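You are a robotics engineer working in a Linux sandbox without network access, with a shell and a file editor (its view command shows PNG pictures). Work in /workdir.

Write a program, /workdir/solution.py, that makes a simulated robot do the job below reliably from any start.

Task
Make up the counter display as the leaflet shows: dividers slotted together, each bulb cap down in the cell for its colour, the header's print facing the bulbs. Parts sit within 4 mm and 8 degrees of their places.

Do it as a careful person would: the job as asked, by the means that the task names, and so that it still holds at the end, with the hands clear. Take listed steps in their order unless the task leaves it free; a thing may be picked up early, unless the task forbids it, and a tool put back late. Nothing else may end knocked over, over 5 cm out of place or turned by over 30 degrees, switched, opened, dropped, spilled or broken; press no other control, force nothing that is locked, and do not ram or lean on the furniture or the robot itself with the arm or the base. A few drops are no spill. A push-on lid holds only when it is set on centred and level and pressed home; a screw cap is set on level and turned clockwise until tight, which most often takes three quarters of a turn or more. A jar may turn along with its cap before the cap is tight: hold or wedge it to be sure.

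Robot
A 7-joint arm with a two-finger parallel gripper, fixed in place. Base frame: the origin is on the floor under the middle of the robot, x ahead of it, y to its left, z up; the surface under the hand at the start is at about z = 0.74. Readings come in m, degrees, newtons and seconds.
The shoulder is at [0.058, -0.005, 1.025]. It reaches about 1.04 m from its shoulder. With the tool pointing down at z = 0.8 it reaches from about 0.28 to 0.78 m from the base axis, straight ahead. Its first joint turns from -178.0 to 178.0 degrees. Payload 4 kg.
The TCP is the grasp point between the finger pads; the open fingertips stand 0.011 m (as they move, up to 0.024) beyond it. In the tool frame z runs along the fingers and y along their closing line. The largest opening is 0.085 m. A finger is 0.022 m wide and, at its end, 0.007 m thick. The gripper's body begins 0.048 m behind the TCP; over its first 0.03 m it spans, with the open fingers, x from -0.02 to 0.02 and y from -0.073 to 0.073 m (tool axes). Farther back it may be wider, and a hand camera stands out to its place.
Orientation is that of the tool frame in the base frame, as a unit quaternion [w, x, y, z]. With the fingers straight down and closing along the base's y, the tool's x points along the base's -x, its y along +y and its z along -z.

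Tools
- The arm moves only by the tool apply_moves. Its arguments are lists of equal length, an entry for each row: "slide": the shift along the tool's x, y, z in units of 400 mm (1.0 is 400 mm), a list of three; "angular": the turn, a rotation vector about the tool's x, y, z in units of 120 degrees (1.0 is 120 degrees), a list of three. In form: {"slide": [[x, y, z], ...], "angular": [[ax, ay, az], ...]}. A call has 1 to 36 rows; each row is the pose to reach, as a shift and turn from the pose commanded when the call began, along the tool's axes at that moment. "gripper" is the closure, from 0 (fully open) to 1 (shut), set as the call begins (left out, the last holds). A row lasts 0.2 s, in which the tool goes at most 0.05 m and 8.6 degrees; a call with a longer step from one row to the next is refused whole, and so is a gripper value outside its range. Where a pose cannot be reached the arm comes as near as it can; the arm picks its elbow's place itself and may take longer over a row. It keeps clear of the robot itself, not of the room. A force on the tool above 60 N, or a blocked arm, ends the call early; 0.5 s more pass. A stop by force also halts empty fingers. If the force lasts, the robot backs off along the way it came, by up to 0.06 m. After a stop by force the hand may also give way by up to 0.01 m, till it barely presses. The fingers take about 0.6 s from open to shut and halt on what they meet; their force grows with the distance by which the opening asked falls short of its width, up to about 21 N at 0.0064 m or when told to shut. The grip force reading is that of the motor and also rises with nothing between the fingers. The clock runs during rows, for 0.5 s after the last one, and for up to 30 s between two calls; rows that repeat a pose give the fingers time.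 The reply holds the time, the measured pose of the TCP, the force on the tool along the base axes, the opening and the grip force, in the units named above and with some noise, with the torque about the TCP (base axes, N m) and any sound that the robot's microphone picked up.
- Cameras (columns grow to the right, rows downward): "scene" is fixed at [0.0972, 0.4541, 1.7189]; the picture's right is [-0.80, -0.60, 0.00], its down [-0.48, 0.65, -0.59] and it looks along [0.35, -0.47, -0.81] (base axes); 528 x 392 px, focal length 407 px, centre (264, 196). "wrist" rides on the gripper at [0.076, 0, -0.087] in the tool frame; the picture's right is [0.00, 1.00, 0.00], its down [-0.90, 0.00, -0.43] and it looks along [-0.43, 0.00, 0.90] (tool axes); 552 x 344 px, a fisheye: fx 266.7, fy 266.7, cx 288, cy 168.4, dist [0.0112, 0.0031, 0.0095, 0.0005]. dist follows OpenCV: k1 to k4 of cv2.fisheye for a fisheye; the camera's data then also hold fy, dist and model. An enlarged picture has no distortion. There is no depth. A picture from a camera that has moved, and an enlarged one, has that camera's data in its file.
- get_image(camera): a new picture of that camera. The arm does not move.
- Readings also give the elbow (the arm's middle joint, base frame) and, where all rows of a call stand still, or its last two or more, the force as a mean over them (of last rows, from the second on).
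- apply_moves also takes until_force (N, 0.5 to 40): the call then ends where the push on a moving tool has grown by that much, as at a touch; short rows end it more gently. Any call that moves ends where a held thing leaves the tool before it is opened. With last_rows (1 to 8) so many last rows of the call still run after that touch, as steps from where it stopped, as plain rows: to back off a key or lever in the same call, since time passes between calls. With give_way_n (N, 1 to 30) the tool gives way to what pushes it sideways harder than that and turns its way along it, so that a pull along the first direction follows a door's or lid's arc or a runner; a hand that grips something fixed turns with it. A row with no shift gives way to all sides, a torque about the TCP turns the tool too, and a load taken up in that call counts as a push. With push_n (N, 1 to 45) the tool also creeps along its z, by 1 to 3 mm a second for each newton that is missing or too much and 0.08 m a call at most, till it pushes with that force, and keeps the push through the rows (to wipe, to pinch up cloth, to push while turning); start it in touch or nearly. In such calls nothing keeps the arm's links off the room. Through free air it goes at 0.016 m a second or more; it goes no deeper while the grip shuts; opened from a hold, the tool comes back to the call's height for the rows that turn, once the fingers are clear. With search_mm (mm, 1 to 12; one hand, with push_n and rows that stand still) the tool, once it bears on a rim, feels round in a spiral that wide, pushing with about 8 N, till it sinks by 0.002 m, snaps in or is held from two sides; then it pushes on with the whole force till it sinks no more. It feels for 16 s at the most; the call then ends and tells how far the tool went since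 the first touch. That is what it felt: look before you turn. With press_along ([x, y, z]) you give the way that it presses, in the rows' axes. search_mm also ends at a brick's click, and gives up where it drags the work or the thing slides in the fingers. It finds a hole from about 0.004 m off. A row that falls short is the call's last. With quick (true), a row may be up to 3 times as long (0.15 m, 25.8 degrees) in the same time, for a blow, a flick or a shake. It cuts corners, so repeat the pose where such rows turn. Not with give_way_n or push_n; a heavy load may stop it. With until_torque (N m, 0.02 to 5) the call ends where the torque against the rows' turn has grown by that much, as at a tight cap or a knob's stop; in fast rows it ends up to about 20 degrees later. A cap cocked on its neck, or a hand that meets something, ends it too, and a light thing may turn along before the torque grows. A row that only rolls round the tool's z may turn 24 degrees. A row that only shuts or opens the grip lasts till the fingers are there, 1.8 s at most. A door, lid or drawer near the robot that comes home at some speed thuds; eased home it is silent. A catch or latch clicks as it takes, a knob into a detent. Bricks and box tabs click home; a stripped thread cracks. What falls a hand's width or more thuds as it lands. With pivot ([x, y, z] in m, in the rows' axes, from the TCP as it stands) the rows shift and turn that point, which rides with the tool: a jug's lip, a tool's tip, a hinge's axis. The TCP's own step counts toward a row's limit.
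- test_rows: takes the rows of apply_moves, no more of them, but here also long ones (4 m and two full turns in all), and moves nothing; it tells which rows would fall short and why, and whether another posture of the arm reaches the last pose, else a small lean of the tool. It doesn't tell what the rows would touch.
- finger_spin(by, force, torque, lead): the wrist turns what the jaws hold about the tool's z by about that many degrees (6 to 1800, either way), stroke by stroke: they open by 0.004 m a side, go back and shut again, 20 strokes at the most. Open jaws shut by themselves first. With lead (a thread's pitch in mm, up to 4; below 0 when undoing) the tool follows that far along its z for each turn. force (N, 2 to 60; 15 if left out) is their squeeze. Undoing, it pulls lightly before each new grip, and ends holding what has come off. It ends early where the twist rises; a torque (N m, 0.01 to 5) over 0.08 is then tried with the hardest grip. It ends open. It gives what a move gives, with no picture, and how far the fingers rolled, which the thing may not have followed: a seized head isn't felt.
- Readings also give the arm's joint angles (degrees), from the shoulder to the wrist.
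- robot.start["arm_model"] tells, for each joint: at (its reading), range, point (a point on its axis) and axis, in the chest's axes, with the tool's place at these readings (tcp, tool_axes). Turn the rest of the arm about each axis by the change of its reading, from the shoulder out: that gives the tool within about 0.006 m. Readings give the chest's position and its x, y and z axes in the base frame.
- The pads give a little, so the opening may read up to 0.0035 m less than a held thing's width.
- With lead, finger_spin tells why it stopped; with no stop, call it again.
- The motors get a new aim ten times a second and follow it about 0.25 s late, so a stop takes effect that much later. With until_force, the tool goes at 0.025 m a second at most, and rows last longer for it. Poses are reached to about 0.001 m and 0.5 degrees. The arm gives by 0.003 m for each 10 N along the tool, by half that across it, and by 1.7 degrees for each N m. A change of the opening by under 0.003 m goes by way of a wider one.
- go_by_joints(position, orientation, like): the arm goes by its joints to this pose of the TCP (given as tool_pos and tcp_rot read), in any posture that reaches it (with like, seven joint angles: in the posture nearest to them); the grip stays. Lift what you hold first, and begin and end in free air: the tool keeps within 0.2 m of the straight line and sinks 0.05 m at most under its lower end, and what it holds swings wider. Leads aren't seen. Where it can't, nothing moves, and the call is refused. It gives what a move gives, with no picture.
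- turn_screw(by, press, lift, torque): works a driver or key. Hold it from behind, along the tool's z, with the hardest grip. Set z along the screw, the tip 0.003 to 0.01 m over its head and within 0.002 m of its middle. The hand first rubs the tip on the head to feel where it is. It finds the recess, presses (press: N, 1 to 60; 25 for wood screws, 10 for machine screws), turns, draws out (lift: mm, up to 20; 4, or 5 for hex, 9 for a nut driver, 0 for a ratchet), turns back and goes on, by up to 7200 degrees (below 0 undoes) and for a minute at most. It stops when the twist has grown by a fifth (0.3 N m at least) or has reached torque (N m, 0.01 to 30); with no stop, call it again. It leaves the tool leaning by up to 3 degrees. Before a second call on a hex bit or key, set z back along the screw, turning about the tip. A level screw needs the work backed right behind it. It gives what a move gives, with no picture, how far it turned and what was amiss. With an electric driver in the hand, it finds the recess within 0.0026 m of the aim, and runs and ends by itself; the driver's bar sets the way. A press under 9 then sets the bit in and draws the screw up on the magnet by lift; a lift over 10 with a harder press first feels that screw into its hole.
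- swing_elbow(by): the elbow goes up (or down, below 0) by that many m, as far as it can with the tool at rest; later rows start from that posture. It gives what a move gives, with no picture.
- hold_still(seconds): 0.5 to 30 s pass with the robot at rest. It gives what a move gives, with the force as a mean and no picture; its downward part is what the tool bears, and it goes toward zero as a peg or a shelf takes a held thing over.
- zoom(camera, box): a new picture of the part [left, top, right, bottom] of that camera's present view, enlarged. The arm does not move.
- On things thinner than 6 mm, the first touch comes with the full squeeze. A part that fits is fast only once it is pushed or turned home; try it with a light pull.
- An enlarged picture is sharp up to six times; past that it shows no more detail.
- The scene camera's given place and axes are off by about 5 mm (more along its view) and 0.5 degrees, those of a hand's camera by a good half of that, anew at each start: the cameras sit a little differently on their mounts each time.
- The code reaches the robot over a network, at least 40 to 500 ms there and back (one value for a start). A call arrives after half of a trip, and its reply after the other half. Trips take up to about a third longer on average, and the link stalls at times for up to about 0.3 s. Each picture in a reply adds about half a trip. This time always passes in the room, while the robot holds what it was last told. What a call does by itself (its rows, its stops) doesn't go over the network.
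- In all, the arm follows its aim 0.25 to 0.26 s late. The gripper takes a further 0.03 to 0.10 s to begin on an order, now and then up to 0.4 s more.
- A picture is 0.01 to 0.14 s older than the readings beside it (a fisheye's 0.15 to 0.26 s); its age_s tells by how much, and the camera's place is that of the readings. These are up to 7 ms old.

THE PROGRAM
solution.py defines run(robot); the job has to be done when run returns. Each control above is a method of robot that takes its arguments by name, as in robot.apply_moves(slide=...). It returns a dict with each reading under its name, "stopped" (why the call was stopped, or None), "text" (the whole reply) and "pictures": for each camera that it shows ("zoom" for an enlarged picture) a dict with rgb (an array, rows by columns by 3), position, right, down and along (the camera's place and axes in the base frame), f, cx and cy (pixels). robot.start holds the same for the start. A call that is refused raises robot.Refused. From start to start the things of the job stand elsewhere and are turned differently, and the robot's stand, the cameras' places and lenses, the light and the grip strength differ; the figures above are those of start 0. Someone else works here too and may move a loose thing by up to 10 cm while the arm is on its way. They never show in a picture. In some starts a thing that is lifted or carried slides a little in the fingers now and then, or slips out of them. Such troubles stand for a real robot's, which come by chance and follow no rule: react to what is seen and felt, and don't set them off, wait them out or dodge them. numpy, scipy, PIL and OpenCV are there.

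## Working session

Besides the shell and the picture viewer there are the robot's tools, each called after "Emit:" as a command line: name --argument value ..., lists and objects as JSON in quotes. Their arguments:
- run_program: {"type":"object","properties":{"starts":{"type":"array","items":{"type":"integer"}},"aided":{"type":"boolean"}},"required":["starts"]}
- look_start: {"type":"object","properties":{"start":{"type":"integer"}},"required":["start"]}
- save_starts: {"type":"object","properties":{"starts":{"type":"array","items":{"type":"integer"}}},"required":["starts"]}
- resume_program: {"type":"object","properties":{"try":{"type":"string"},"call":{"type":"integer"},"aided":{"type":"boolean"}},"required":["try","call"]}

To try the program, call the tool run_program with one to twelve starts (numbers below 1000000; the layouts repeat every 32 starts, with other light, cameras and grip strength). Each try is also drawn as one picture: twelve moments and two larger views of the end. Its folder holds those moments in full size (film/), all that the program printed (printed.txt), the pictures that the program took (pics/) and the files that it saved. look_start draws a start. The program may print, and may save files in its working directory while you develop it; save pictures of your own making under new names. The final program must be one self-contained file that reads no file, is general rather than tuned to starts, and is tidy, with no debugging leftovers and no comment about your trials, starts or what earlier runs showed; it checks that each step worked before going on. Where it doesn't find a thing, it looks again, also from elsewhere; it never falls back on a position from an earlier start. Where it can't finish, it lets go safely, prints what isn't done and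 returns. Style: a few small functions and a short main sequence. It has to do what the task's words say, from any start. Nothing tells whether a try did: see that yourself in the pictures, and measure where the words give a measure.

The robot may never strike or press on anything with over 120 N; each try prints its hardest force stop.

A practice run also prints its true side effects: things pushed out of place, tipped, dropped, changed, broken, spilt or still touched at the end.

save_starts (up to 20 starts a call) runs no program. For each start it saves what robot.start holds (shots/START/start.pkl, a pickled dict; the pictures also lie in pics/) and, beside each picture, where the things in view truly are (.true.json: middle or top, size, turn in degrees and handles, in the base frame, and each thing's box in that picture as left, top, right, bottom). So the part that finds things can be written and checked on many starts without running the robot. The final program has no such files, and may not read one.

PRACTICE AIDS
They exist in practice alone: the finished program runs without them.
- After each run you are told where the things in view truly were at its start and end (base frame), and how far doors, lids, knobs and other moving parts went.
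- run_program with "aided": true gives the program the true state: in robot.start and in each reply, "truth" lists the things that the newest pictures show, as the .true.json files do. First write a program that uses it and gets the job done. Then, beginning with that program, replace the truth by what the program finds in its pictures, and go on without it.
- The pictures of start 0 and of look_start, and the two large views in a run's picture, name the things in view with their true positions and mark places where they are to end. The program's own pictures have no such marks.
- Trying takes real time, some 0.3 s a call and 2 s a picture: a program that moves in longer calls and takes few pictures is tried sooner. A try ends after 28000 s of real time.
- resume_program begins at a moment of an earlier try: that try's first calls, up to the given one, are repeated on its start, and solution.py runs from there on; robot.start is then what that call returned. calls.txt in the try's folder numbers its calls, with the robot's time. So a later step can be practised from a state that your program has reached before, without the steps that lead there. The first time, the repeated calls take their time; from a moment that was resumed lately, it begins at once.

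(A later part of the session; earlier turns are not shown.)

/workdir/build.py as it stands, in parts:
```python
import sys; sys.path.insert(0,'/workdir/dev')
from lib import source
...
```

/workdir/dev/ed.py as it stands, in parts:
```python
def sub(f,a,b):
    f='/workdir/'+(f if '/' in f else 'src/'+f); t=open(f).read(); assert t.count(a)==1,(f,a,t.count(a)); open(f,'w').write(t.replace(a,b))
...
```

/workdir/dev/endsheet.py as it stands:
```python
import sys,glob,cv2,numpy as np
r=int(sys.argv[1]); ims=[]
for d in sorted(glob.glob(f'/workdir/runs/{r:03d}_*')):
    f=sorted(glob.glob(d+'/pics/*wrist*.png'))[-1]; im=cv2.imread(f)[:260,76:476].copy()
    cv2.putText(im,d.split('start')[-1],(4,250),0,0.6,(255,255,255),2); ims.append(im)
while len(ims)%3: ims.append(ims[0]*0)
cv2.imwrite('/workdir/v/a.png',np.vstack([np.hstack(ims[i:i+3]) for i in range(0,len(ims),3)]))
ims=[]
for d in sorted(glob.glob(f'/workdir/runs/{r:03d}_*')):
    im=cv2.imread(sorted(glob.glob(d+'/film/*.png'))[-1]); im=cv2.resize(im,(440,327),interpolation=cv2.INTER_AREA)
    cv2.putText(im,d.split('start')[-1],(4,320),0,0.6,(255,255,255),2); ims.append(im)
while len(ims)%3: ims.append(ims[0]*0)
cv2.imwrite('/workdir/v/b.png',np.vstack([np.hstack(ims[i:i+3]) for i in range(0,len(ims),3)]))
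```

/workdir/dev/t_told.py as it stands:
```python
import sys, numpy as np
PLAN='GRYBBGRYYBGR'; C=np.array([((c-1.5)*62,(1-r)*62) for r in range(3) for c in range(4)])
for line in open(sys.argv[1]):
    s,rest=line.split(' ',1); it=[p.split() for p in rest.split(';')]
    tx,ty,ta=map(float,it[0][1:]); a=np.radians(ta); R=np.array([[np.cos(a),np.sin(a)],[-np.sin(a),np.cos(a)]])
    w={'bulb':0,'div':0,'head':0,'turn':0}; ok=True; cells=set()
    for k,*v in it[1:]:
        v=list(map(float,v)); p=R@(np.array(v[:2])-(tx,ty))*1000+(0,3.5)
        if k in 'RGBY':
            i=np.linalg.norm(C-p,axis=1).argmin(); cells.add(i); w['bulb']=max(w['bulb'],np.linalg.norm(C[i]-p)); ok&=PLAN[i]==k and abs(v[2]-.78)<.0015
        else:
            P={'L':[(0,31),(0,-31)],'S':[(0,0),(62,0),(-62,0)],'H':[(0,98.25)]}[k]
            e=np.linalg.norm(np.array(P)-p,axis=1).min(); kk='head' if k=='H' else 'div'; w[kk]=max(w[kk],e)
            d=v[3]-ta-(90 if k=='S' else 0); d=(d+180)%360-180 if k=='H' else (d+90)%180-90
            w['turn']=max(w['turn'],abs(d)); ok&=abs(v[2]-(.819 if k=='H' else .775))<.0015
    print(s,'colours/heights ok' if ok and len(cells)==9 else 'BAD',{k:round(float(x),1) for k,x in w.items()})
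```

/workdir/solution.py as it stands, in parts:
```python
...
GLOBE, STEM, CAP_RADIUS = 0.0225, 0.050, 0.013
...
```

View /workdir/v/a.png

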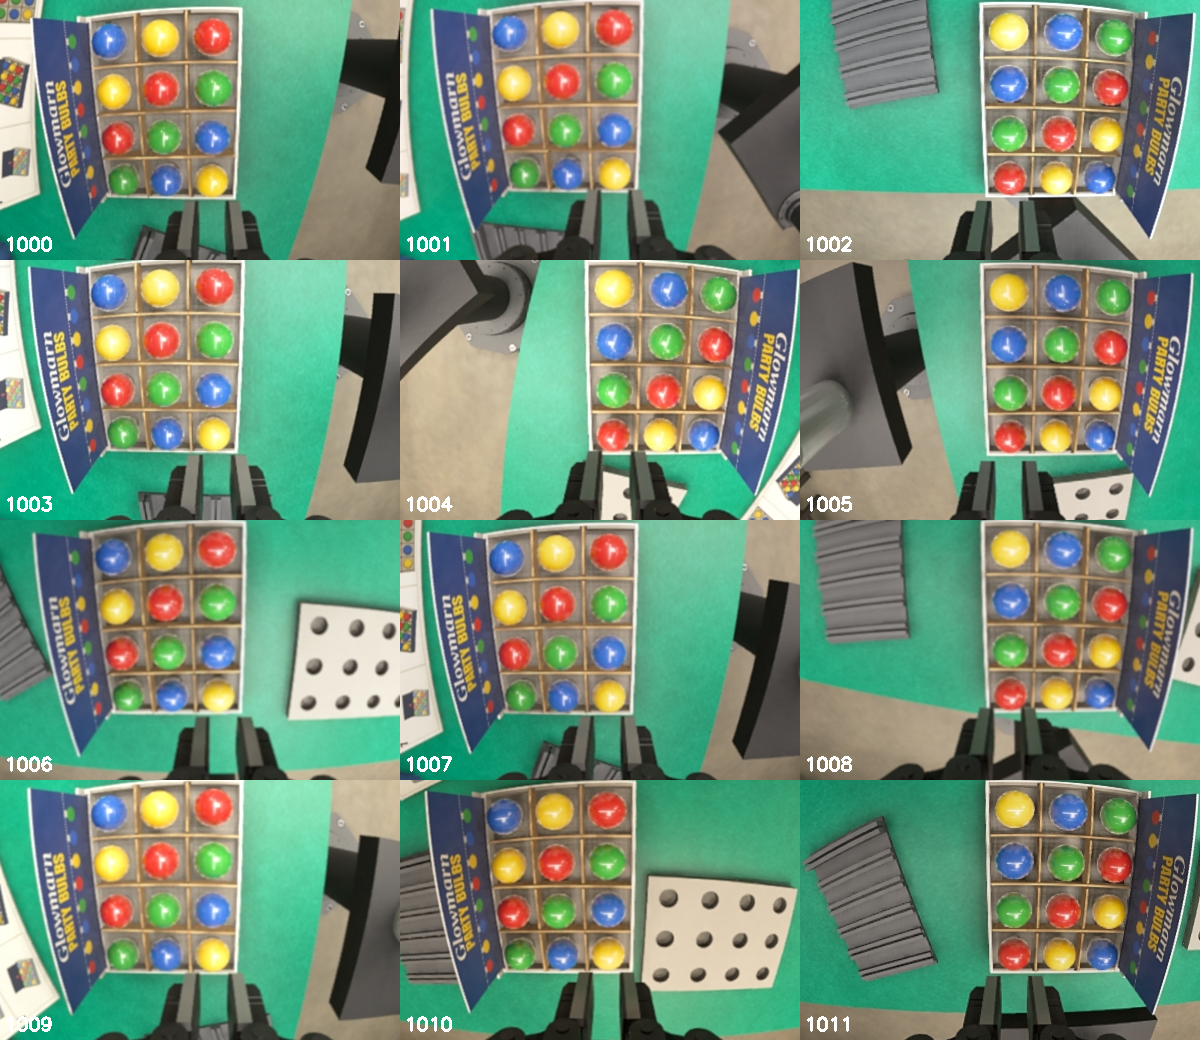

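View /workdir/v/b.png

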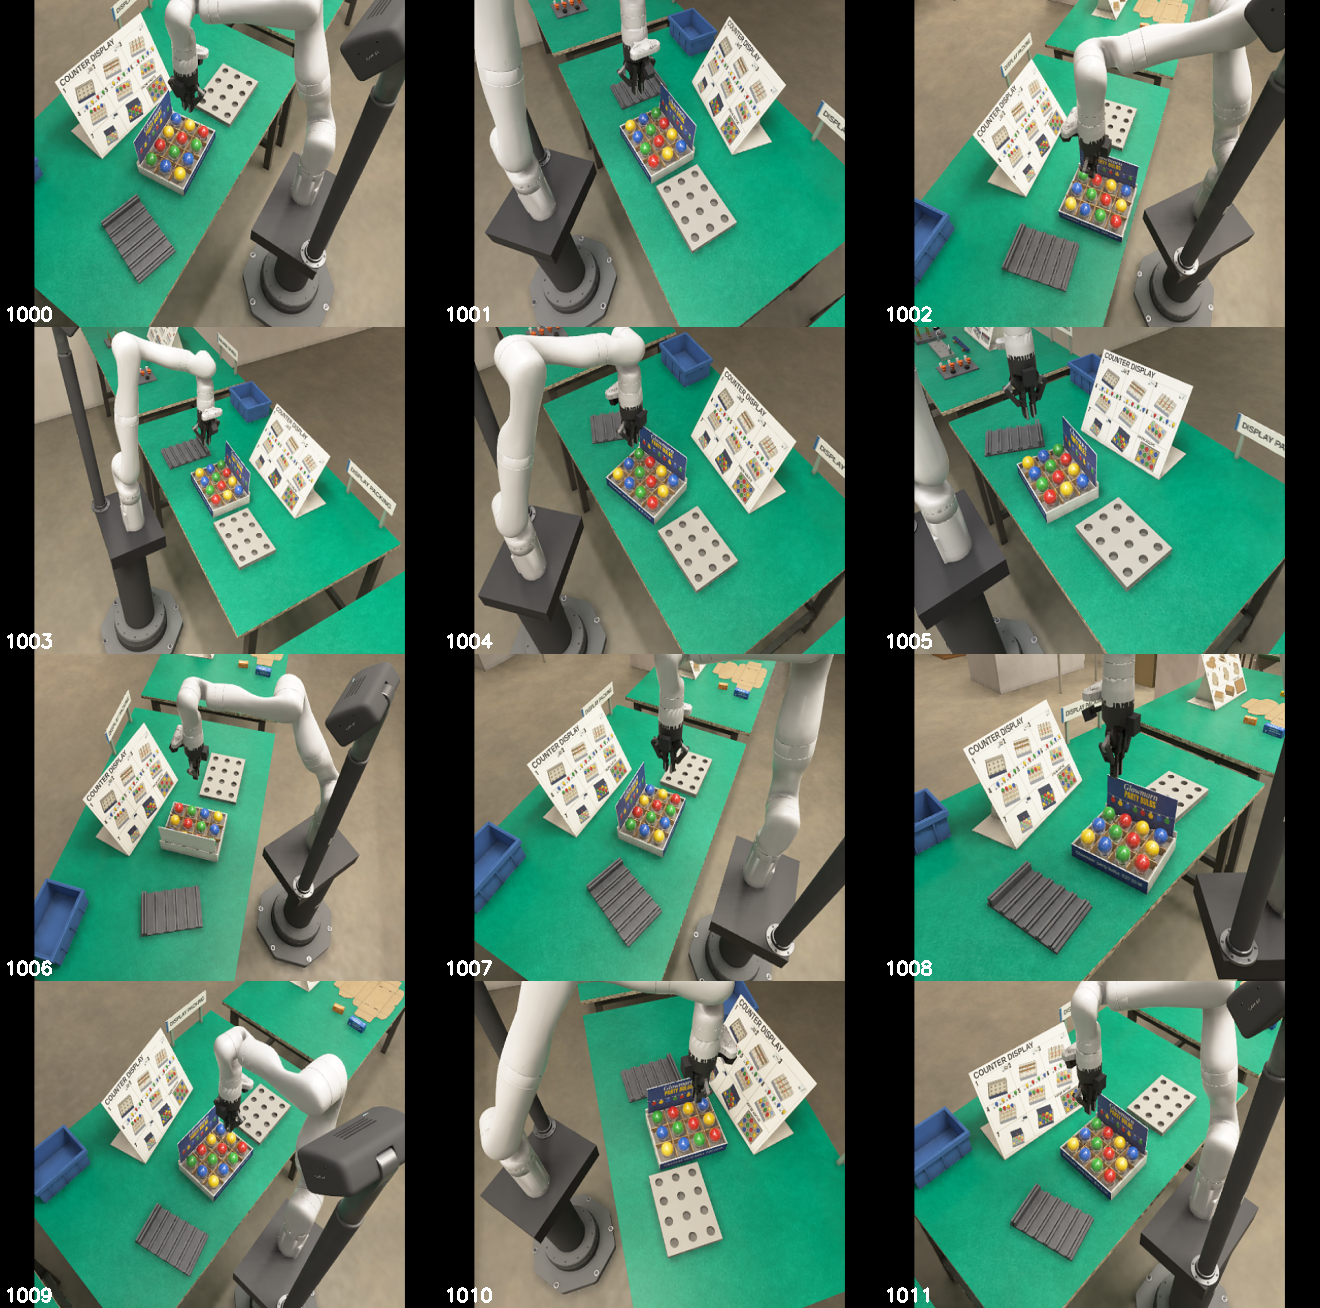

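```bash
cd /workdir && grep -n -B3 -A4 "except Slipped" src/*.py; grep -n "np.sqrt(1 - (GLOBE" src/*.py; sed -n '/^def withdraw/,$p' src/z_main.py
```

```text
src/h_bulbs.py-119-        known = find_bulbs(bench, colour)
src/h_bulbs.py-120-        try:
src/h_bulbs.py-121-            handled = bring_bulb(bench, colour, known[misses // 2 % len(known)], CELLS[index], misses % 2)
src/h_bulbs.py:122:        except Slipped:
src/h_bulbs.py-123-            trace('NOTE bulb slipped') #DEV
src/h_bulbs.py-124-            handled = True
src/h_bulbs.py-125-            let_go(arm, BULB_GAP)
src/h_bulbs.py-126-        if bench.filled > index:
--
src/i_seat.py-90-            bench.slots.remove(slot)
src/i_seat.py-91-            bench.seated.append((kind, seat))
src/i_seat.py-92-            return
src/i_seat.py:93:        except Slipped:
src/i_seat.py-94-            trace('NOTE card slipped') #DEV
src/i_seat.py-95-            let_go(bench.arm, CARD_GAP)
src/i_seat.py-96-    raise Unfinished(f"a {kind} could not be taken")
src/d_find.py:181:        return [view.pixels(view.origin + circle + sight * np.sqrt(1 - (GLOBE / norm(sight)) ** 2))]
def withdraw(arm):
    """Sets down what the hand still holds and raises the hand clear of everything."""
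    with contextlib.suppress(Unfinished, Slipped):
        if len(arm.load):
            put_aside(arm)
    with contextlib.suppress(Unfinished):
        look_at(arm, arm.pose[:3, 3] * [1, 1, 0] + TABLE * UP, 0.4)


def run(robot):
    bench = Bench(Arm(robot))
    try:
        make_up_display(bench)
    except (Unfinished, Slipped, robot.Refused) as trouble:
        left = [RACK_SLOTS[slot] for slot in bench.slots] + ["bulb"] * (len(CELLS) - bench.filled)
        print(f"Not finished: {trouble}. Not in place:", ", ".join(f"{left.count(k)} x {k}" for k in sorted(set(left))))
        withdraw(bench.arm)
```

```bash
cd /workdir && python - <<'E'
import sys; sys.path.insert(0,'/workdir/dev')
from ed import sub
sub('d_find.py','np.sqrt(1 - (GLOBE / norm(sight)) ** 2)','np.sqrt(max(0.0, 1 - (GLOBE / norm(sight)) ** 2))')
sub('h_bulbs.py','''        except Slipped:
''','''        except Slipped as trouble:
            print(f"Going after a {colour} bulb again: {trouble}.")
''')
sub('i_seat.py','''        except Slipped:
''','''        except Slipped as trouble:
            print(f"Going after a {kind} again: {trouble}.")
''')
sub('z_main.py','with contextlib.suppress(Unfinished, Slipped):','with contextlib.suppress(Unfinished, Slipped, arm.robot.Refused):')
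sub('z_main.py','with contextlib.suppress(Unfinished):','with contextlib.suppress(Unfinished, arm.robot.Refused):')
sub('z_main.py','except (Unfinished, Slipped, robot.Refused) as trouble:','except Exception as trouble:')
E
python build.py final && grep -nE "DEV|trace|truth|open\(|pickle" solution.py; awk 'length>120' solution.py; diff /tmp/final_051.py solution.py; cp solution.py /tmp/final_052.py; md5sum solution.py
```

```text
1513 lines
653c653
<         return [view.pixels(view.origin + circle + sight * np.sqrt(1 - (GLOBE / norm(sight)) ** 2))]
---
>         return [view.pixels(view.origin + circle + sight * np.sqrt(max(0.0, 1 - (GLOBE / norm(sight)) ** 2)))]
1213c1213,1214
<         except Slipped:
---
>         except Slipped as trouble:
>             print(f"Going after a {colour} bulb again: {trouble}.")
1472c1473,1474
<         except Slipped:
---
>         except Slipped as trouble:
>             print(f"Going after a {kind} again: {trouble}.")
1497c1499
<     with contextlib.suppress(Unfinished, Slipped):
---
>     with contextlib.suppress(Unfinished, Slipped, arm.robot.Refused):
1500c1502
<     with contextlib.suppress(Unfinished):
---
>     with contextlib.suppress(Unfinished, arm.robot.Refused):
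1508c1510
<     except (Unfinished, Slipped, robot.Refused) as trouble:
---
>     except Exception as trouble:
21a5966a4f42d041b4f054017fc03226  solution.py
```

Emit:
run_program --starts '[1012,1013,1014,1015,1016,1017,1018,1019,1020,1021,1022,1023]'

```text
start 1012: the program ran to its end; ended at 658 s after 331 calls; force stops 0; side effects: none; picture: runs/052_start1012/film.png
truly, at the start (base frame, m): display tray middle [0.407, 0.144, 0.769], turned 175.0 degrees; long divider middle [0.477, 0.449, 0.761], turned -87.0 degrees; long divider middle [0.519, 0.451, 0.761], turned -87.0 degrees; short divider middle [0.351, 0.443, 0.761], turned -87.0 degrees; short divider middle [0.393, 0.445, 0.761], turned -87.0 degrees; short divider middle [0.435, 0.447, 0.761], turned -87.0 degrees; header card middle [0.558, 0.452, 0.823], turned -87.0 degrees; yellow party bulb middle [0.627, 0.022, 0.776], turned 85.0 degrees; blue party bulb middle [0.36, -0.409, 0.776], turned -107.0 degrees; green party bulb middle [0.44, -0.398, 0.776], turned -21.0 degrees; red party bulb middle [0.616, 0.141, 0.776], turned 158.0 degrees; blue party bulb middle [0.42, -0.009, 0.776], turned 78.0 degrees; green party bulb middle [0.689, -0.234, 0.776], turned 46.0 degrees; red party bulb middle [0.309, -0.059, 0.776], turned 58.0 degrees; yellow party bulb middle [0.475, -0.174, 0.78], turned -90.0 degrees; green party bulb middle [0.306, -0.3, 0.776], turned 43.0 degrees
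truly, at the end (base frame, m): display tray middle [0.407, 0.141, 0.769], turned 175.0 degrees; long divider middle [0.404, 0.113, 0.775], turned 175.0 degrees; long divider middle [0.41, 0.175, 0.775], turned 175.0 degrees; short divider middle [0.345, 0.15, 0.775], turned -95.0 degrees; short divider middle [0.407, 0.144, 0.775], turned -95.0 degrees; short divider middle [0.469, 0.139, 0.775], turned -95.0 degrees; header card middle [0.398, 0.045, 0.819], turned 175.0 degrees; yellow party bulb middle [0.315, 0.152, 0.78], turned 125.0 degrees; blue party bulb middle [0.444, 0.203, 0.78], turned -7.0 degrees; green party bulb middle [0.381, 0.209, 0.78], turned 79.0 degrees; red party bulb middle [0.433, 0.08, 0.78], turned 138.0 degrees; blue party bulb middle [0.309, 0.091, 0.78], turned 118.0 degrees; green party bulb middle [0.437, 0.141, 0.78], turned 86.0 degrees; red party bulb middle [0.376, 0.147, 0.78], turned 83.0 degrees; yellow party bulb middle [0.505, 0.197, 0.78], turned -35.0 degrees; green party bulb middle [0.494, 0.074, 0.78], turned 99.0 degrees

start 1013: the program ran to its end; ended at 588 s after 315 calls; force stops 0; side effects: none; picture: runs/052_start1013/film.png
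truly, at the start (base frame, m): display tray middle [0.413, 0.106, 0.769], turned 3.0 degrees; long divider middle [0.439, 0.435, 0.761], turned -89.0 degrees; long divider middle [0.481, 0.436, 0.761], turned -89.0 degrees; short divider middle [0.313, 0.433, 0.761], turned -89.0 degrees; short divider middle [0.355, 0.434, 0.761], turned -89.0 degrees; short divider middle [0.397, 0.434, 0.761], turned -89.0 degrees; header card middle [0.52, 0.437, 0.823], turned -89.0 degrees; yellow party bulb middle [0.655, -0.015, 0.776], turned -122.0 degrees; blue party bulb middle [0.63, -0.1, 0.776], turned -169.0 degrees; green party bulb middle [0.313, -0.263, 0.776], turned 20.0 degrees; red party bulb middle [0.512, -0.408, 0.776], turned -86.0 degrees; blue party bulb middle [0.315, -0.361, 0.776], turned -83.0 degrees; green party bulb middle [0.715, -0.254, 0.776], turned 108.0 degrees; red party bulb middle [0.622, 0.108, 0.776], turned -143.0 degrees; yellow party bulb middle [0.625, -0.315, 0.776], turned 34.0 degrees; green party bulb middle [0.555, -0.052, 0.776], turned 95.0 degrees
truly, at the end (base frame, m): display tray middle [0.413, 0.106, 0.769], turned 3.0 degrees; long divider middle [0.412, 0.134, 0.775], turned -177.0 degrees; long divider middle [0.415, 0.072, 0.775], turned -177.0 degrees; short divider middle [0.476, 0.107, 0.775], turned -87.0 degrees; short divider middle [0.413, 0.104, 0.775], turned -87.0 degrees; short divider middle [0.352, 0.1, 0.775], turned -87.0 degrees; header card middle [0.406, 0.203, 0.819], turned 3.0 degrees; yellow party bulb middle [0.506, 0.109, 0.78], turned -103.0 degrees; blue party bulb middle [0.502, 0.171, 0.78], turned -136.0 degrees; green party bulb middle [0.381, 0.101, 0.78], turned 84.0 degrees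; red party bulb middle [0.51, 0.047, 0.78], turned -37.0 degrees; blue party bulb middle [0.386, 0.039, 0.78], turned -19.0 degrees; green party bulb middle [0.448, 0.043, 0.78], turned 141.0 degrees; red party bulb middle [0.379, 0.163, 0.78], turned -125.0 degrees; yellow party bulb middle [0.323, 0.035, 0.78], turned 83.0 degrees; green party bulb middle [0.316, 0.159, 0.78], turned 128.0 degrees

start 1014: the program ran to its end; ended at 599 s after 327 calls; force stops 0; side effects: none; picture: runs/052_start1014/film.png
truly, at the start (base frame, m): display tray middle [0.43, -0.037, 0.769], turned 7.0 degrees; long divider middle [0.612, 0.304, 0.761], turned -79.0 degrees; long divider middle [0.654, 0.312, 0.761], turned -79.0 degrees; short divider middle [0.489, 0.28, 0.761], turned -79.0 degrees; short divider middle [0.53, 0.288, 0.761], turned -79.0 degrees; short divider middle [0.571, 0.296, 0.761], turned -79.0 degrees; header card middle [0.692, 0.32, 0.823], turned -79.0 degrees; yellow party bulb middle [0.314, -0.452, 0.776], turned 70.0 degrees; blue party bulb middle [0.64, 0.075, 0.776], turned 147.0 degrees; green party bulb middle [0.549, -0.516, 0.776], turned 118.0 degrees; red party bulb middle [0.658, -0.255, 0.776], turned -159.0 degrees; blue party bulb middle [0.669, -0.099, 0.776], turned -108.0 degrees; green party bulb middle [0.475, -0.398, 0.78], turned -90.0 degrees; red party bulb middle [0.589, -0.388, 0.776], turned -9.0 degrees; yellow party bulb middle [0.314, -0.291, 0.776], turned 113.0 degrees; green party bulb middle [0.413, -0.398, 0.78], turned -90.0 degrees
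truly, at the end (base frame, m): display tray middle [0.432, -0.038, 0.769], turned 7.0 degrees; long divider middle [0.428, -0.01, 0.775], turned -173.0 degrees; long divider middle [0.436, -0.072, 0.775], turned -173.0 degrees; short divider middle [0.494, -0.034, 0.775], turned -83.0 degrees; short divider middle [0.432, -0.041, 0.775], turned -83.0 degrees; short divider middle [0.37, -0.048, 0.775], turned -83.0 degrees; header card middle [0.421, 0.058, 0.819], turned 7.0 degrees; yellow party bulb middle [0.525, -0.03, 0.78], turned 92.0 degrees; blue party bulb middle [0.34, -0.051, 0.78], turned 123.0 degrees; green party bulb middle [0.471, -0.099, 0.78], turned 140.0 degrees; red party bulb middle [0.394, 0.017, 0.78], turned -137.0 degrees; blue party bulb middle [0.409, -0.107, 0.78], turned -131.0 degrees; green party bulb middle [0.402, -0.044, 0.78], turned -69.0 degrees; red party bulb middle [0.532, -0.092, 0.78], turned 13.0 degrees; yellow party bulb middle [0.456, 0.024, 0.78], turned 165.0 degrees; green party bulb middle [0.332, 0.009, 0.78], turned -68.0 degrees

start 1015: the program ran to its end; ended at 648 s after 334 calls; force stops 0; side effects: none; picture: runs/052_start1015/film.png
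truly, at the start (base frame, m): display tray middle [0.419, 0.126, 0.769], turned 90.0 degrees; long divider middle [0.562, 0.423, 0.761], turned -98.0 degrees; long divider middle [0.604, 0.417, 0.761], turned -98.0 degrees; short divider middle [0.437, 0.44, 0.761], turned -98.0 degrees; short divider middle [0.479, 0.434, 0.761], turned -98.0 degrees; short divider middle [0.52, 0.429, 0.761], turned -98.0 degrees; header card middle [0.643, 0.412, 0.823], turned -98.0 degrees; yellow party bulb middle [0.621, -0.147, 0.776], turned 7.0 degrees; blue party bulb middle [0.306, -0.217, 0.776], turned -64.0 degrees; green party bulb middle [0.665, -0.065, 0.776], turned -108.0 degrees; red party bulb middle [0.574, 0.035, 0.776], turned -57.0 degrees; blue party bulb middle [0.44, -0.055, 0.776], turned 128.0 degrees; green party bulb middle [0.413, -0.4, 0.776], turned 166.0 degrees; red party bulb middle [0.546, -0.375, 0.776], turned 3.0 degrees; yellow party bulb middle [0.619, -0.223, 0.776], turned 66.0 degrees; green party bulb middle [0.413, -0.298, 0.78], turned -90.0 degrees
truly, at the end (base frame, m): display tray middle [0.418, 0.122, 0.769], turned 90.0 degrees; long divider middle [0.391, 0.122, 0.775], turned -90.0 degrees; long divider middle [0.453, 0.122, 0.775], turned -90.0 degrees; short divider middle [0.422, 0.184, 0.775], turned -180.0 degrees; short divider middle [0.422, 0.122, 0.775], turned -179.0 degrees; short divider middle [0.421, 0.06, 0.775], turned -180.0 degrees; header card middle [0.322, 0.121, 0.819], turned 90.0 degrees; yellow party bulb middle [0.484, 0.029, 0.78], turned 37.0 degrees; blue party bulb middle [0.484, 0.091, 0.78], turned -19.0 degrees; green party bulb middle [0.36, 0.029, 0.78], turned -93.0 degrees;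 red party bulb middle [0.36, 0.092, 0.78], turned -42.0 degrees; blue party bulb middle [0.36, 0.215, 0.78], turned 173.0 degrees; green party bulb middle [0.484, 0.153, 0.78], turned -134.0 degrees; red party bulb middle [0.422, 0.153, 0.78], turned 63.0 degrees; yellow party bulb middle [0.422, 0.216, 0.78], turned 111.0 degrees; green party bulb middle [0.422, 0.091, 0.78], turned -45.0 degrees

start 1016: the program ran to its end; ended at 590 s after 331 calls; force stops 0; side effects: none; picture: runs/052_start1016/film.png
truly, at the start (base frame, m): display tray middle [0.303, 0.515, 0.769], turned -45.0 degrees; long divider middle [0.045, 0.735, 0.761], turned -30.0 degrees; long divider middle [0.066, 0.772, 0.761], turned -30.0 degrees; short divider middle [-0.019, 0.626, 0.761], turned -30.0 degrees; short divider middle [0.003, 0.663, 0.761], turned -30.0 degrees; short divider middle [0.024, 0.699, 0.761], turned -30.0 degrees; header card middle [0.086, 0.806, 0.823], turned -30.0 degrees; yellow party bulb middle [0.715, 0.412, 0.776], turned 109.0 degrees; blue party bulb middle [0.381, 0.238, 0.776], turned -25.0 degrees; green party bulb middle [0.53, 0.572, 0.776], turned 18.0 degrees; red party bulb middle [0.625, 0.275, 0.78], turned -49.0 degrees; blue party bulb middle [0.619, 0.446, 0.776], turned -131.0 degrees; green party bulb middle [0.561, 0.493, 0.776], turned -38.0 degrees; red party bulb middle [0.447, 0.153, 0.776], turned -166.0 degrees; yellow party bulb middle [0.159, 0.441, 0.776], turned 141.0 degrees; green party bulb middle [0.677, 0.33, 0.776], turned 124.0 degrees
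truly, at the end (base frame, m): display tray middle [0.302, 0.515, 0.769], turned -45.0 degrees; long divider middle [0.322, 0.533, 0.775], turned -45.0 degrees; long divider middle [0.277, 0.491, 0.775], turned -45.0 degrees; short divider middle [0.343, 0.468, 0.775], turned -137.0 degrees; short divider middle [0.299, 0.512, 0.775], turned -136.0 degrees; short divider middle [0.256, 0.555, 0.775], turned -137.0 degrees; header card middle [0.369, 0.585, 0.819], turned -45.0 degrees; yellow party bulb middle [0.19, 0.534, 0.78], turned 154.0 degrees; blue party bulb middle [0.234, 0.578, 0.78], turned 5.0 degrees; green party bulb middle [0.277, 0.622, 0.78], turned 63.0 degrees; red party bulb middle [0.322, 0.491, 0.78], turned -4.0 degrees; blue party bulb middle [0.233, 0.49, 0.78], turned -86.0 degrees; green party bulb middle [0.277, 0.534, 0.78], turned -8.0 degrees; red party bulb middle [0.322, 0.578, 0.78], turned -120.0 degrees; yellow party bulb middle [0.366, 0.535, 0.78], turned 126.0 degrees; green party bulb middle [0.278, 0.446, 0.78], turned 169.0 degrees

start 1017: the program ran to its end; ended at 655 s after 355 calls; force stops 0; side effects: none; picture: runs/052_start1017/film.png
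truly, at the start (base frame, m): display tray middle [0.273, 0.333, 0.769], turned -54.0 degrees; long divider middle [0.108, 0.668, 0.761], turned -56.0 degrees; long divider middle [0.143, 0.692, 0.761], turned -56.0 degrees; short divider middle [0.004, 0.597, 0.761], turned -56.0 degrees; short divider middle [0.039, 0.621, 0.761], turned -56.0 degrees; short divider middle [0.074, 0.644, 0.761], turned -56.0 degrees; header card middle [0.176, 0.714, 0.823], turned -56.0 degrees; yellow party bulb middle [0.486, 0.374, 0.776], turned 72.0 degrees; blue party bulb middle [0.649, 0.382, 0.776], turned -99.0 degrees; green party bulb middle [0.661, 0.169, 0.78], turned -45.0 degrees; red party bulb middle [0.53, 0.301, 0.78], turned -45.0 degrees; blue party bulb middle [0.396, 0.476, 0.776], turned 0.0 degrees; green party bulb middle [0.724, 0.311, 0.776], turned -116.0 degrees; red party bulb middle [0.69, 0.073, 0.776], turned 32.0 degrees; yellow party bulb middle [0.539, 0.435, 0.776], turned -76.0 degrees; green party bulb middle [0.567, -0.036, 0.776], turned 132.0 degrees
truly, at the end (base frame, m): display tray middle [0.276, 0.333, 0.769], turned -53.0 degrees; long divider middle [0.298, 0.35, 0.775], turned -53.0 degrees; long divider middle [0.248, 0.313, 0.775], turned -53.0 degrees; short divider middle [0.31, 0.282, 0.775], turned -143.0 degrees; short divider middle [0.273, 0.332, 0.775], turned -143.0 degrees; short divider middle [0.236, 0.381, 0.775], turned -143.0 degrees; header card middle [0.355, 0.389, 0.819], turned -53.0 degrees; yellow party bulb middle [0.341, 0.343, 0.78], turned 68.0 degrees; blue party bulb middle [0.218, 0.406, 0.78], turned -77.0 degrees; green party bulb middle [0.255, 0.356, 0.78], turned 7.0 degrees; red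 party bulb middle [0.305, 0.393, 0.78], turned -24.0 degrees; blue party bulb middle [0.378, 0.294, 0.78], turned -8.0 degrees; green party bulb middle [0.241, 0.269, 0.78], turned -95.0 degrees; red party bulb middle [0.278, 0.219, 0.78], turned 68.0 degrees; yellow party bulb middle [0.329, 0.256, 0.78], turned -70.0 degrees; green party bulb middle [0.267, 0.442, 0.78], turned -147.0 degrees

start 1018: the program ran to its end; ended at 754 s after 338 calls; force stops 0; side effects: none; picture: runs/052_start1018/film.png
truly, at the start (base frame, m): display tray middle [0.387, 0.393, 0.769], turned 135.0 degrees; long divider middle [0.224, 0.657, 0.761], turned -19.0 degrees; long divider middle [0.238, 0.697, 0.761], turned -19.0 degrees; short divider middle [0.183, 0.538, 0.761], turned -19.0 degrees; short divider middle [0.196, 0.578, 0.761], turned -19.0 degrees; short divider middle [0.21, 0.618, 0.761], turned -19.0 degrees; header card middle [0.251, 0.734, 0.823], turned -19.0 degrees; yellow party bulb middle [0.661, 0.449, 0.776], turned -130.0 degrees; blue party bulb middle [0.469, 0.102, 0.776], turned 177.0 degrees; green party bulb middle [0.732, 0.169, 0.78], turned -45.0 degrees; red party bulb middle [0.791, 0.264, 0.776], turned 24.0 degrees; blue party bulb middle [0.393, 0.143, 0.776], turned -64.0 degrees; green party bulb middle [0.568, 0.042, 0.776], turned -16.0 degrees; red party bulb middle [0.526, 0.552, 0.776], turned -51.0 degrees; yellow party bulb middle [0.735, 0.332, 0.776], turned -147.0 degrees; green party bulb middle [0.644, 0.082, 0.78], turned -45.0 degrees
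truly, at the end (base frame, m): display tray middle [0.385, 0.394, 0.769], turned 135.0 degrees; long divider middle [0.365, 0.375, 0.775], turned -45.0 degrees; long divider middle [0.41, 0.418, 0.775], turned -45.0 degrees; short divider middle [0.344, 0.441, 0.775], turned 44.0 degrees; short divider middle [0.387, 0.396, 0.775], turned 45.0 degrees; short divider middle [0.432, 0.353, 0.775], turned -135.0 degrees; header card middle [0.317, 0.326, 0.819], turned 135.0 degrees; yellow party bulb middle [0.322, 0.375, 0.78], turned -130.0 degrees; blue party bulb middle [0.453, 0.332, 0.78], turned -138.0 degrees; green party bulb middle [0.41, 0.288, 0.78], turned -30.0 degrees; red party bulb middle [0.366, 0.507, 0.78], turned 69.0 degrees; blue party bulb middle [0.277, 0.419, 0.78], turned -19.0 degrees; green party bulb middle [0.409, 0.463, 0.78], turned -119.0 degrees; red party bulb middle [0.366, 0.331, 0.78], turned -51.0 degrees; yellow party bulb middle [0.322, 0.463, 0.78], turned -147.0 degrees; green party bulb middle [0.409, 0.375, 0.78], turned -15.0 degrees

start 1019: the program ran to its end; ended at 714 s after 341 calls; force stops 0; side effects: none; picture: runs/052_start1019/film.png
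truly, at the start (base frame, m): display tray middle [0.263, 0.509, 0.769], turned 45.0 degrees; long divider middle [0.054, 0.736, 0.761], turned -58.0 degrees; long divider middle [0.09, 0.758, 0.761], turned -58.0 degrees; short divider middle [-0.053, 0.67, 0.761], turned -58.0 degrees; short divider middle [-0.017, 0.692, 0.761], turned -58.0 degrees; short divider middle [0.019, 0.714, 0.761], turned -58.0 degrees; header card middle [0.124, 0.778, 0.823], turned -58.0 degrees; yellow party bulb middle [0.631, 0.09, 0.776], turned 81.0 degrees; blue party bulb middle [0.493, 0.035, 0.776], turned -35.0 degrees; green party bulb middle [0.729, 0.224, 0.776], turned -161.0 degrees; red party bulb middle [0.375, 0.394, 0.776], turned -90.0 degrees; blue party bulb middle [0.546, 0.412, 0.776], turned -43.0 degrees; green party bulb middle [0.306, 0.334, 0.776], turned 32.0 degrees; red party bulb middle [0.416, 0.122, 0.776], turned -99.0 degrees; yellow party bulb middle [0.638, 0.373, 0.776], turned -5.0 degrees; green party bulb middle [0.503, 0.152, 0.78], turned -45.0 degrees
truly, at the end (base frame, m): display tray middle [0.261, 0.511, 0.769], turned 45.0 degrees; long divider middle [0.241, 0.53, 0.775], turned 45.0 degrees; long divider middle [0.286, 0.486, 0.775], turned -135.0 degrees; short divider middle [0.308, 0.552, 0.775], turned -44.0 degrees; short divider middle [0.264, 0.509, 0.775], turned -44.0 degrees; short divider middle [0.22, 0.465, 0.775], turned -44.0 degrees; header card middle [0.194, 0.58, 0.819], turned 45.0 degrees; yellow party bulb middle [0.242, 0.399, 0.78], turned 141.0 degrees; blue party bulb middle [0.286, 0.444, 0.78], turned 24.0 degrees; green party bulb middle [0.33, 0.488, 0.78], turned -116.0 degrees; red party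 bulb middle [0.198, 0.531, 0.78], turned -60.0 degrees; blue party bulb middle [0.198, 0.443, 0.78], turned -12.0 degrees; green party bulb middle [0.155, 0.486, 0.78], turned 47.0 degrees; red party bulb middle [0.374, 0.53, 0.78], turned -54.0 degrees; yellow party bulb middle [0.33, 0.575, 0.78], turned 40.0 degrees; green party bulb middle [0.242, 0.486, 0.78], turned 15.0 degrees

start 1020: the program ran to its end; ended at 664 s after 369 calls; force stops 0; side effects: none; picture: runs/052_start1020/film.png
truly, at the start (base frame, m): display tray middle [0.421, 0.457, 0.769], turned -131.0 degrees; long divider middle [0.222, 0.631, 0.761], turned -43.0 degrees; long divider middle [0.251, 0.662, 0.761], turned -43.0 degrees; short divider middle [0.136, 0.539, 0.761], turned -43.0 degrees; short divider middle [0.165, 0.57, 0.761], turned -43.0 degrees; short divider middle [0.194, 0.6, 0.761], turned -43.0 degrees; header card middle [0.278, 0.691, 0.823], turned -43.0 degrees; yellow party bulb middle [0.549, 0.356, 0.776], turned 103.0 degrees; blue party bulb middle [0.451, 0.136, 0.776], turned 92.0 degrees; green party bulb middle [0.717, 0.338, 0.776], turned 46.0 degrees; red party bulb middle [0.621, 0.404, 0.776], turned 130.0 degrees; blue party bulb middle [0.594, 0.007, 0.776], turned 174.0 degrees; green party bulb middle [0.688, 0.125, 0.78], turned -45.0 degrees; red party bulb middle [0.528, 0.064, 0.776], turned 19.0 degrees; yellow party bulb middle [0.865, 0.174, 0.776], turned 119.0 degrees; green party bulb middle [0.78, 0.275, 0.776], turned 97.0 degrees
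truly, at the end (base frame, m): display tray middle [0.422, 0.457, 0.769], turned -131.0 degrees; long divider middle [0.443, 0.44, 0.775], turned -131.0 degrees; long divider middle [0.395, 0.479, 0.775], turned -131.0 degrees; short divider middle [0.379, 0.412, 0.775], turned -39.0 degrees; short divider middle [0.419, 0.459, 0.775], turned -39.0 degrees; short divider middle [0.46, 0.506, 0.775], turned -39.0 degrees; header card middle [0.495, 0.394, 0.819], turned -131.0 degrees; yellow party bulb middle [0.446, 0.394, 0.78], turned 122.0 degrees; blue party bulb middle [0.406, 0.348, 0.78], turned 126.0 degrees; green party bulb middle [0.351, 0.476, 0.78], turned 123.0 degrees; red party bulb middle [0.486, 0.442, 0.78], turned 149.0 degrees; blue party bulb middle [0.479, 0.529, 0.78], turned -122.0 degrees; green party bulb middle [0.527, 0.489, 0.78], turned -11.0 degrees; red party bulb middle [0.312, 0.428, 0.78], turned 68.0 degrees; yellow party bulb middle [0.433, 0.57, 0.78], turned -163.0 degrees; green party bulb middle [0.439, 0.482, 0.78], turned 146.0 degrees

start 1021: the program ran to its end; ended at 576 s after 336 calls; force stops 0; side effects: none; picture: runs/052_start1021/film.png
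truly, at the start (base frame, m): display tray middle [0.374, 0.374, 0.769], turned -45.0 degrees; long divider middle [0.225, 0.633, 0.761], turned -59.0 degrees; long divider middle [0.261, 0.655, 0.761], turned -59.0 degrees; short divider middle [0.116, 0.569, 0.761], turned -59.0 degrees; short divider middle [0.152, 0.59, 0.761], turned -59.0 degrees; short divider middle [0.188, 0.612, 0.761], turned -59.0 degrees; header card middle [0.295, 0.675, 0.823], turned -59.0 degrees; yellow party bulb middle [0.623, 0.255, 0.78], turned -42.0 degrees; blue party bulb middle [0.563, 0.417, 0.776], turned -91.0 degrees; green party bulb middle [0.763, 0.039, 0.776], turned -41.0 degrees; red party bulb middle [0.329, 0.168, 0.776], turned -51.0 degrees; blue party bulb middle [0.766, 0.251, 0.776], turned -119.0 degrees; green party bulb middle [0.698, 0.389, 0.776], turned 105.0 degrees; red party bulb middle [0.457, 0.564, 0.776], turned -156.0 degrees; yellow party bulb middle [0.514, 0.038, 0.776], turned -147.0 degrees; green party bulb middle [0.578, -0.052, 0.776], turned -80.0 degrees
truly, at the end (base frame, m): display tray middle [0.372, 0.375, 0.769], turned -45.0 degrees; long divider middle [0.392, 0.395, 0.775], turned -45.0 degrees; long divider middle [0.349, 0.351, 0.775], turned -45.0 degrees; short divider middle [0.414, 0.329, 0.775], turned -134.0 degrees; short divider middle [0.37, 0.373, 0.775], turned -134.0 degrees; short divider middle [0.326, 0.416, 0.775], turned -134.0 degrees; header card middle [0.439, 0.445, 0.819], turned -45.0 degrees; yellow party bulb middle [0.436, 0.308, 0.78], turned -26.0 degrees; blue party bulb middle [0.48, 0.351, 0.78], turned -90.0 degrees; green party bulb middle [0.348, 0.307, 0.78], turned 5.0 degrees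; red party bulb middle [0.391, 0.439, 0.78], turned -35.0 degrees; blue party bulb middle [0.304, 0.35, 0.78], turned -89.0 degrees; green party bulb middle [0.347, 0.482, 0.78], turned 135.0 degrees; red party bulb middle [0.392, 0.351, 0.78], turned -156.0 degrees; yellow party bulb middle [0.26, 0.394, 0.78], turned -101.0 degrees; green party bulb middle [0.348, 0.395, 0.78], turned -19.0 degrees

start 1022: the program ran to its end; ended at 863 s after 384 calls; force stops 0; side effects: none; picture: runs/052_start1022/film.png
truly, at the start (base frame, m): display tray middle [0.349, 0.519, 0.769], turned -141.0 degrees; long divider middle [0.128, 0.718, 0.761], turned -37.0 degrees; long divider middle [0.154, 0.751, 0.761], turned -37.0 degrees; short divider middle [0.052, 0.618, 0.761], turned -37.0 degrees; short divider middle [0.077, 0.651, 0.761], turned -37.0 degrees; short divider middle [0.103, 0.684, 0.761], turned -37.0 degrees; header card middle [0.178, 0.783, 0.823], turned -37.0 degrees; yellow party bulb middle [0.538, 0.292, 0.78], turned -45.0 degrees; blue party bulb middle [0.242, 0.218, 0.776], turned -107.0 degrees; green party bulb middle [0.688, 0.455, 0.776], turned -29.0 degrees; red party bulb middle [0.494, 0.336, 0.78], turned -45.0 degrees; blue party bulb middle [0.466, 0.044, 0.776], turned -96.0 degrees; green party bulb middle [0.411, 0.101, 0.776], turned -127.0 degrees; red party bulb middle [0.681, 0.146, 0.776], turned 71.0 degrees; yellow party bulb middle [0.206, 0.38, 0.776], turned 136.0 degrees; green party bulb middle [0.62, 0.324, 0.776], turned 28.0 degrees
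truly, at the end (base frame, m): display tray middle [0.367, 0.507, 0.769], turned -139.0 degrees; long divider middle [0.384, 0.486, 0.775], turned 41.0 degrees; long divider middle [0.345, 0.534, 0.775], turned -139.0 degrees; short divider middle [0.318, 0.469, 0.775], turned -50.0 degrees; short divider middle [0.365, 0.509, 0.775], turned -51.0 degrees; short divider middle [0.411, 0.55, 0.775], turned -51.0 degrees; header card middle [0.429, 0.433, 0.819], turned -139.0 degrees; yellow party bulb middle [0.294, 0.449, 0.78], turned -5.0 degrees; blue party bulb middle [0.334, 0.402, 0.78], turned -97.0 degrees; green party bulb middle [0.301, 0.537, 0.78], turned 25.0 degrees; red party bulb middle [0.429, 0.483, 0.78], turned -52.0 degrees; blue party bulb middle [0.435, 0.571, 0.78], turned -38.0 degrees; green party bulb middle [0.388, 0.53, 0.78], turned -89.0 degrees; red party bulb middle [0.254, 0.496, 0.78], turned 127.0 degrees; yellow party bulb middle [0.381, 0.442, 0.78], turned 128.0 degrees; green party bulb middle [0.476, 0.524, 0.78], turned 34.0 degrees

start 1023: the program ran to its end; ended at 631 s after 324 calls; force stops 0; side effects: none; picture: runs/052_start1023/film.png
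truly, at the start (base frame, m): display tray middle [0.426, 0.014, 0.769], turned -90.0 degrees; long divider middle [0.447, 0.32, 0.761], turned -108.0 degrees; long divider middle [0.487, 0.308, 0.761], turned -108.0 degrees; short divider middle [0.327, 0.359, 0.761], turned -108.0 degrees; short divider middle [0.367, 0.346, 0.761], turned -108.0 degrees; short divider middle [0.407, 0.333, 0.761], turned -108.0 degrees; header card middle [0.524, 0.295, 0.823], turned -108.0 degrees; yellow party bulb middle [0.536, -0.406, 0.776], turned -116.0 degrees; blue party bulb middle [0.278, -0.103, 0.776], turned -167.0 degrees; green party bulb middle [0.287, -0.444, 0.776], turned 174.0 degrees; red party bulb middle [0.602, 0.034, 0.776], turned -68.0 degrees; blue party bulb middle [0.602, -0.117, 0.776], turned 16.0 degrees; green party bulb middle [0.565, -0.327, 0.776], turned 64.0 degrees; red party bulb middle [0.268, -0.253, 0.776], turned -33.0 degrees; yellow party bulb middle [0.425, -0.274, 0.78], turned -90.0 degrees; green party bulb middle [0.428, -0.491, 0.776], turned -129.0 degrees
truly, at the end (base frame, m): display tray middle [0.426, 0.015, 0.769], turned -89.0 degrees; long divider middle [0.454, 0.016, 0.775], turned -89.0 degrees; long divider middle [0.391, 0.014, 0.775], turned 91.0 degrees; short divider middle [0.424, -0.046, 0.775], turned -178.0 degrees; short divider middle [0.423, 0.015, 0.775], turned -179.0 degrees; short divider middle [0.422, 0.077, 0.775], turned -179.0 degrees; header card middle [0.522, 0.018, 0.819], turned -89.0 degrees; yellow party bulb middle [0.36, 0.107, 0.78], turned -40.0 degrees; blue party bulb middle [0.486, -0.078, 0.78], turned -136.0 degrees; green party bulb middle [0.422, 0.046, 0.78],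 turned 11.0 degrees; red party bulb middle [0.484, 0.047, 0.78], turned -66.0 degrees; blue party bulb middle [0.421, 0.108, 0.78], turned 47.0 degrees; green party bulb middle [0.484, 0.109, 0.78], turned 109.0 degrees; red party bulb middle [0.362, -0.08, 0.78], turned 28.0 degrees; yellow party bulb middle [0.485, -0.016, 0.78], turned -44.0 degrees; green party bulb middle [0.361, -0.018, 0.78], turned -53.0 degrees
```

```bash
cd /workdir && cat > ends/052.txt <<'E'
1012 T .407 .141 175; L .404 .113 .775 175; L .41 .175 .775 175; S .345 .15 .775 -95; S .407 .144 .775 -95; S .469 .139 .775 -95; H .398 .045 .819 175; Y .315 .152 .78; B .444 .203 .78; G .381 .209 .78; R .433 .08 .78; B .309 .091 .78; G .437 .141 .78; R .376 .147 .78; Y .505 .197 .78; G .494 .074 .78
1013 T .413 .106 3; L .412 .134 .775 -177; L .415 .072 .775 -177; S .476 .107 .775 -87; S .413 .104 .775 -87; S .352 .1 .775 -87; H .406 .203 .819 3; Y .506 .109 .78; B .502 .171 .78; G .381 .101 .78; R .51 .047 .78; B .386 .039 .78; G .448 .043 .78; R .379 .163 .78; Y .323 .035 .78; G .316 .159 .78
1014 T .432 -.038 7; L .428 -.01 .775 -173; L .436 -.072 .775 -173; S .494 -.034 .775 -83; S .432 -.041 .775 -83; S .37 -.048 .775 -83; H .421 .058 .819 7; Y .525 -.03 .78; B .34 -.051 .78; G .471 -.099 .78; R .394 .017 .78; B .409 -.107 .78; G .402 -.044 .78; R .532 -.092 .78; Y .456 .024 .78; G .332 .009 .78
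1015 T .418 .122 90; L .391 .122 .775 -90; L .453 .122 .775 -90; S .422 .184 .775 -180; S .422 .122 .775 -179; S .421 .06 .775 -180; H .322 .121 .819 90; Y .484 .029 .78; B .484 .091 .78; G .36 .029 .78; R .36 .092 .78; B .36 .215 .78; G .484 .153 .78; R .422 .153 .78; Y .422 .216 .78; G .422 .091 .78
1016 T .302 .515 -45; L .322 .533 .775 -45; L .277 .491 .775 -45; S .343 .468 .775 -137; S .299 .512 .775 -136; S .256 .555 .775 -137; H .369 .585 .819 -45; Y .19 .534 .78; B .234 .578 .78; G .277 .622 .78; R .322 .491 .78; B .233 .49 .78; G .277 .534 .78; R .322 .578 .78; Y .366 .535 .78; G .278 .446 .78
1017 T .276 .333 -53; L .298 .35 .775 -53; L .248 .313 .775 -53; S .31 .282 .775 -143; S .273 .332 .775 -143; S .236 .381 .775 -143; H .355 .389 .819 -53; Y .341 .343 .78; B .218 .406 .78; G .255 .356 .78; R .305 .393 .78; B .378 .294 .78; G .241 .269 .78; R .278 .219 .78; Y .329 .256 .78; G .267 .442 .78
1018 T .385 .394 135; L .365 .375 .775 -45; L .41 .418 .775 -45; S .344 .441 .775 44; S .387 .396 .775 45; S .432 .353 .775 -135; H .317 .326 .819 135; Y .322 .375 .78; B .453 .332 .78; G .41 .288 .78; R .366 .507 .78; B .277 .419 .78; G .409 .463 .78; R .366 .331 .78; Y .322 .463 .78; G .409 .375 .78
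1019 T .261 .511 45; L .241 .53 .775 45; L .286 .486 .775 -135; S .308 .552 .775 -44; S .264 .509 .775 -44; S .22 .465 .775 -44; H .194 .58 .819 45; Y .242 .399 .78; B .286 .444 .78; G .33 .488 .78; R .198 .531 .78; B .198 .443 .78; G .155 .486 .78; R .374 .53 .78; Y .33 .575 .78; G .242 .486 .78
1020 T .422 .457 -131; L .443 .44 .775 -131; L .395 .479 .775 -131; S .379 .412 .775 -39; S .419 .459 .775 -39; S .46 .506 .775 -39; H .495 .394 .819 -131; Y .446 .394 .78; B .406 .348 .78; G .351 .476 .78; R .486 .442 .78; B .479 .529 .78; G .527 .489 .78; R .312 .428 .78; Y .433 .57 .78; G .439 .482 .78
1021 T .372 .375 -45; L .392 .395 .775 -45; L .349 .351 .775 -45; S .414 .329 .775 -134; S .37 .373 .775 -134; S .326 .416 .775 -134; H .439 .445 .819 -45; Y .436 .308 .78; B .48 .351 .78; G .348 .307 .78; R .391 .439 .78; B .304 .35 .78; G .347 .482 .78; R .392 .351 .78; Y .26 .394 .78; G .348 .395 .78
1022 T .367 .507 -139; L .384 .486 .775 41; L .345 .534 .775 -139; S .318 .469 .775 -50; S .365 .509 .775 -51; S .411 .55 .775 -51; H .429 .433 .819 -139; Y .294 .449 .78; B .334 .402 .78; G .301 .537 .78; R .429 .483 .78; B .435 .571 .78; G .388 .53 .78; R .254 .496 .78; Y .381 .442 .78; G .476 .524 .78
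1023 T .426 .015 -89; L .454 .016 .775 -89; L .391 .014 .775 91; S .424 -.046 .775 -178; S .423 .015 .775 -179; S .422 .077 .775 -179; H .522 .018 .819 -89; Y .36 .107 .78; B .486 -.078 .78; G .422 .046 .78; R .484 .047 .78; B .421 .108 .78; G .484 .109 .78; R .362 -.08 .78; Y .485 -.016 .78; G .361 -.018 .78
E
python dev/t_told.py ends/052.txt; grep . runs/052_*/printed.txt; python dev/endsheet.py 52
```

```text
1012 colours/heights ok {'bulb': 1.4, 'div': 0.9, 'head': 1.8, 'turn': 0.0}
1013 colours/heights ok {'bulb': 1.9, 'div': 1.5, 'head': 3.1, 'turn': 0.0}
1014 colours/heights ok {'bulb': 1.8, 'div': 1.4, 'head': 2.0, 'turn': 0.0}
1015 colours/heights ok {'bulb': 1.1, 'div': 0.5, 'head': 1.6, 'turn': 1.0}
1016 colours/heights ok {'bulb': 1.0, 'div': 1.5, 'head': 3.0, 'turn': 2.0}
1017 colours/heights ok {'bulb': 1.7, 'div': 1.1, 'head': 3.5, 'turn': 0.0}
1018 colours/heights ok {'bulb': 1.3, 'div': 0.8, 'head': 1.4, 'turn': 1.0}
1019 colours/heights ok {'bulb': 1.6, 'div': 0.9, 'head': 2.0, 'turn': 1.0}
1020 colours/heights ok {'bulb': 1.8, 'div': 1.2, 'head': 1.7, 'turn': 2.0}
1021 colours/heights ok {'bulb': 1.4, 'div': 1.5, 'head': 3.0, 'turn': 1.0}
1022 colours/heights ok {'bulb': 1.2, 'div': 1.2, 'head': 2.5, 'turn': 2.0}
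1023 colours/heights ok {'bulb': 1.1, 'div': 1.1, 'head': 1.8, 'turn': 1.0}
```

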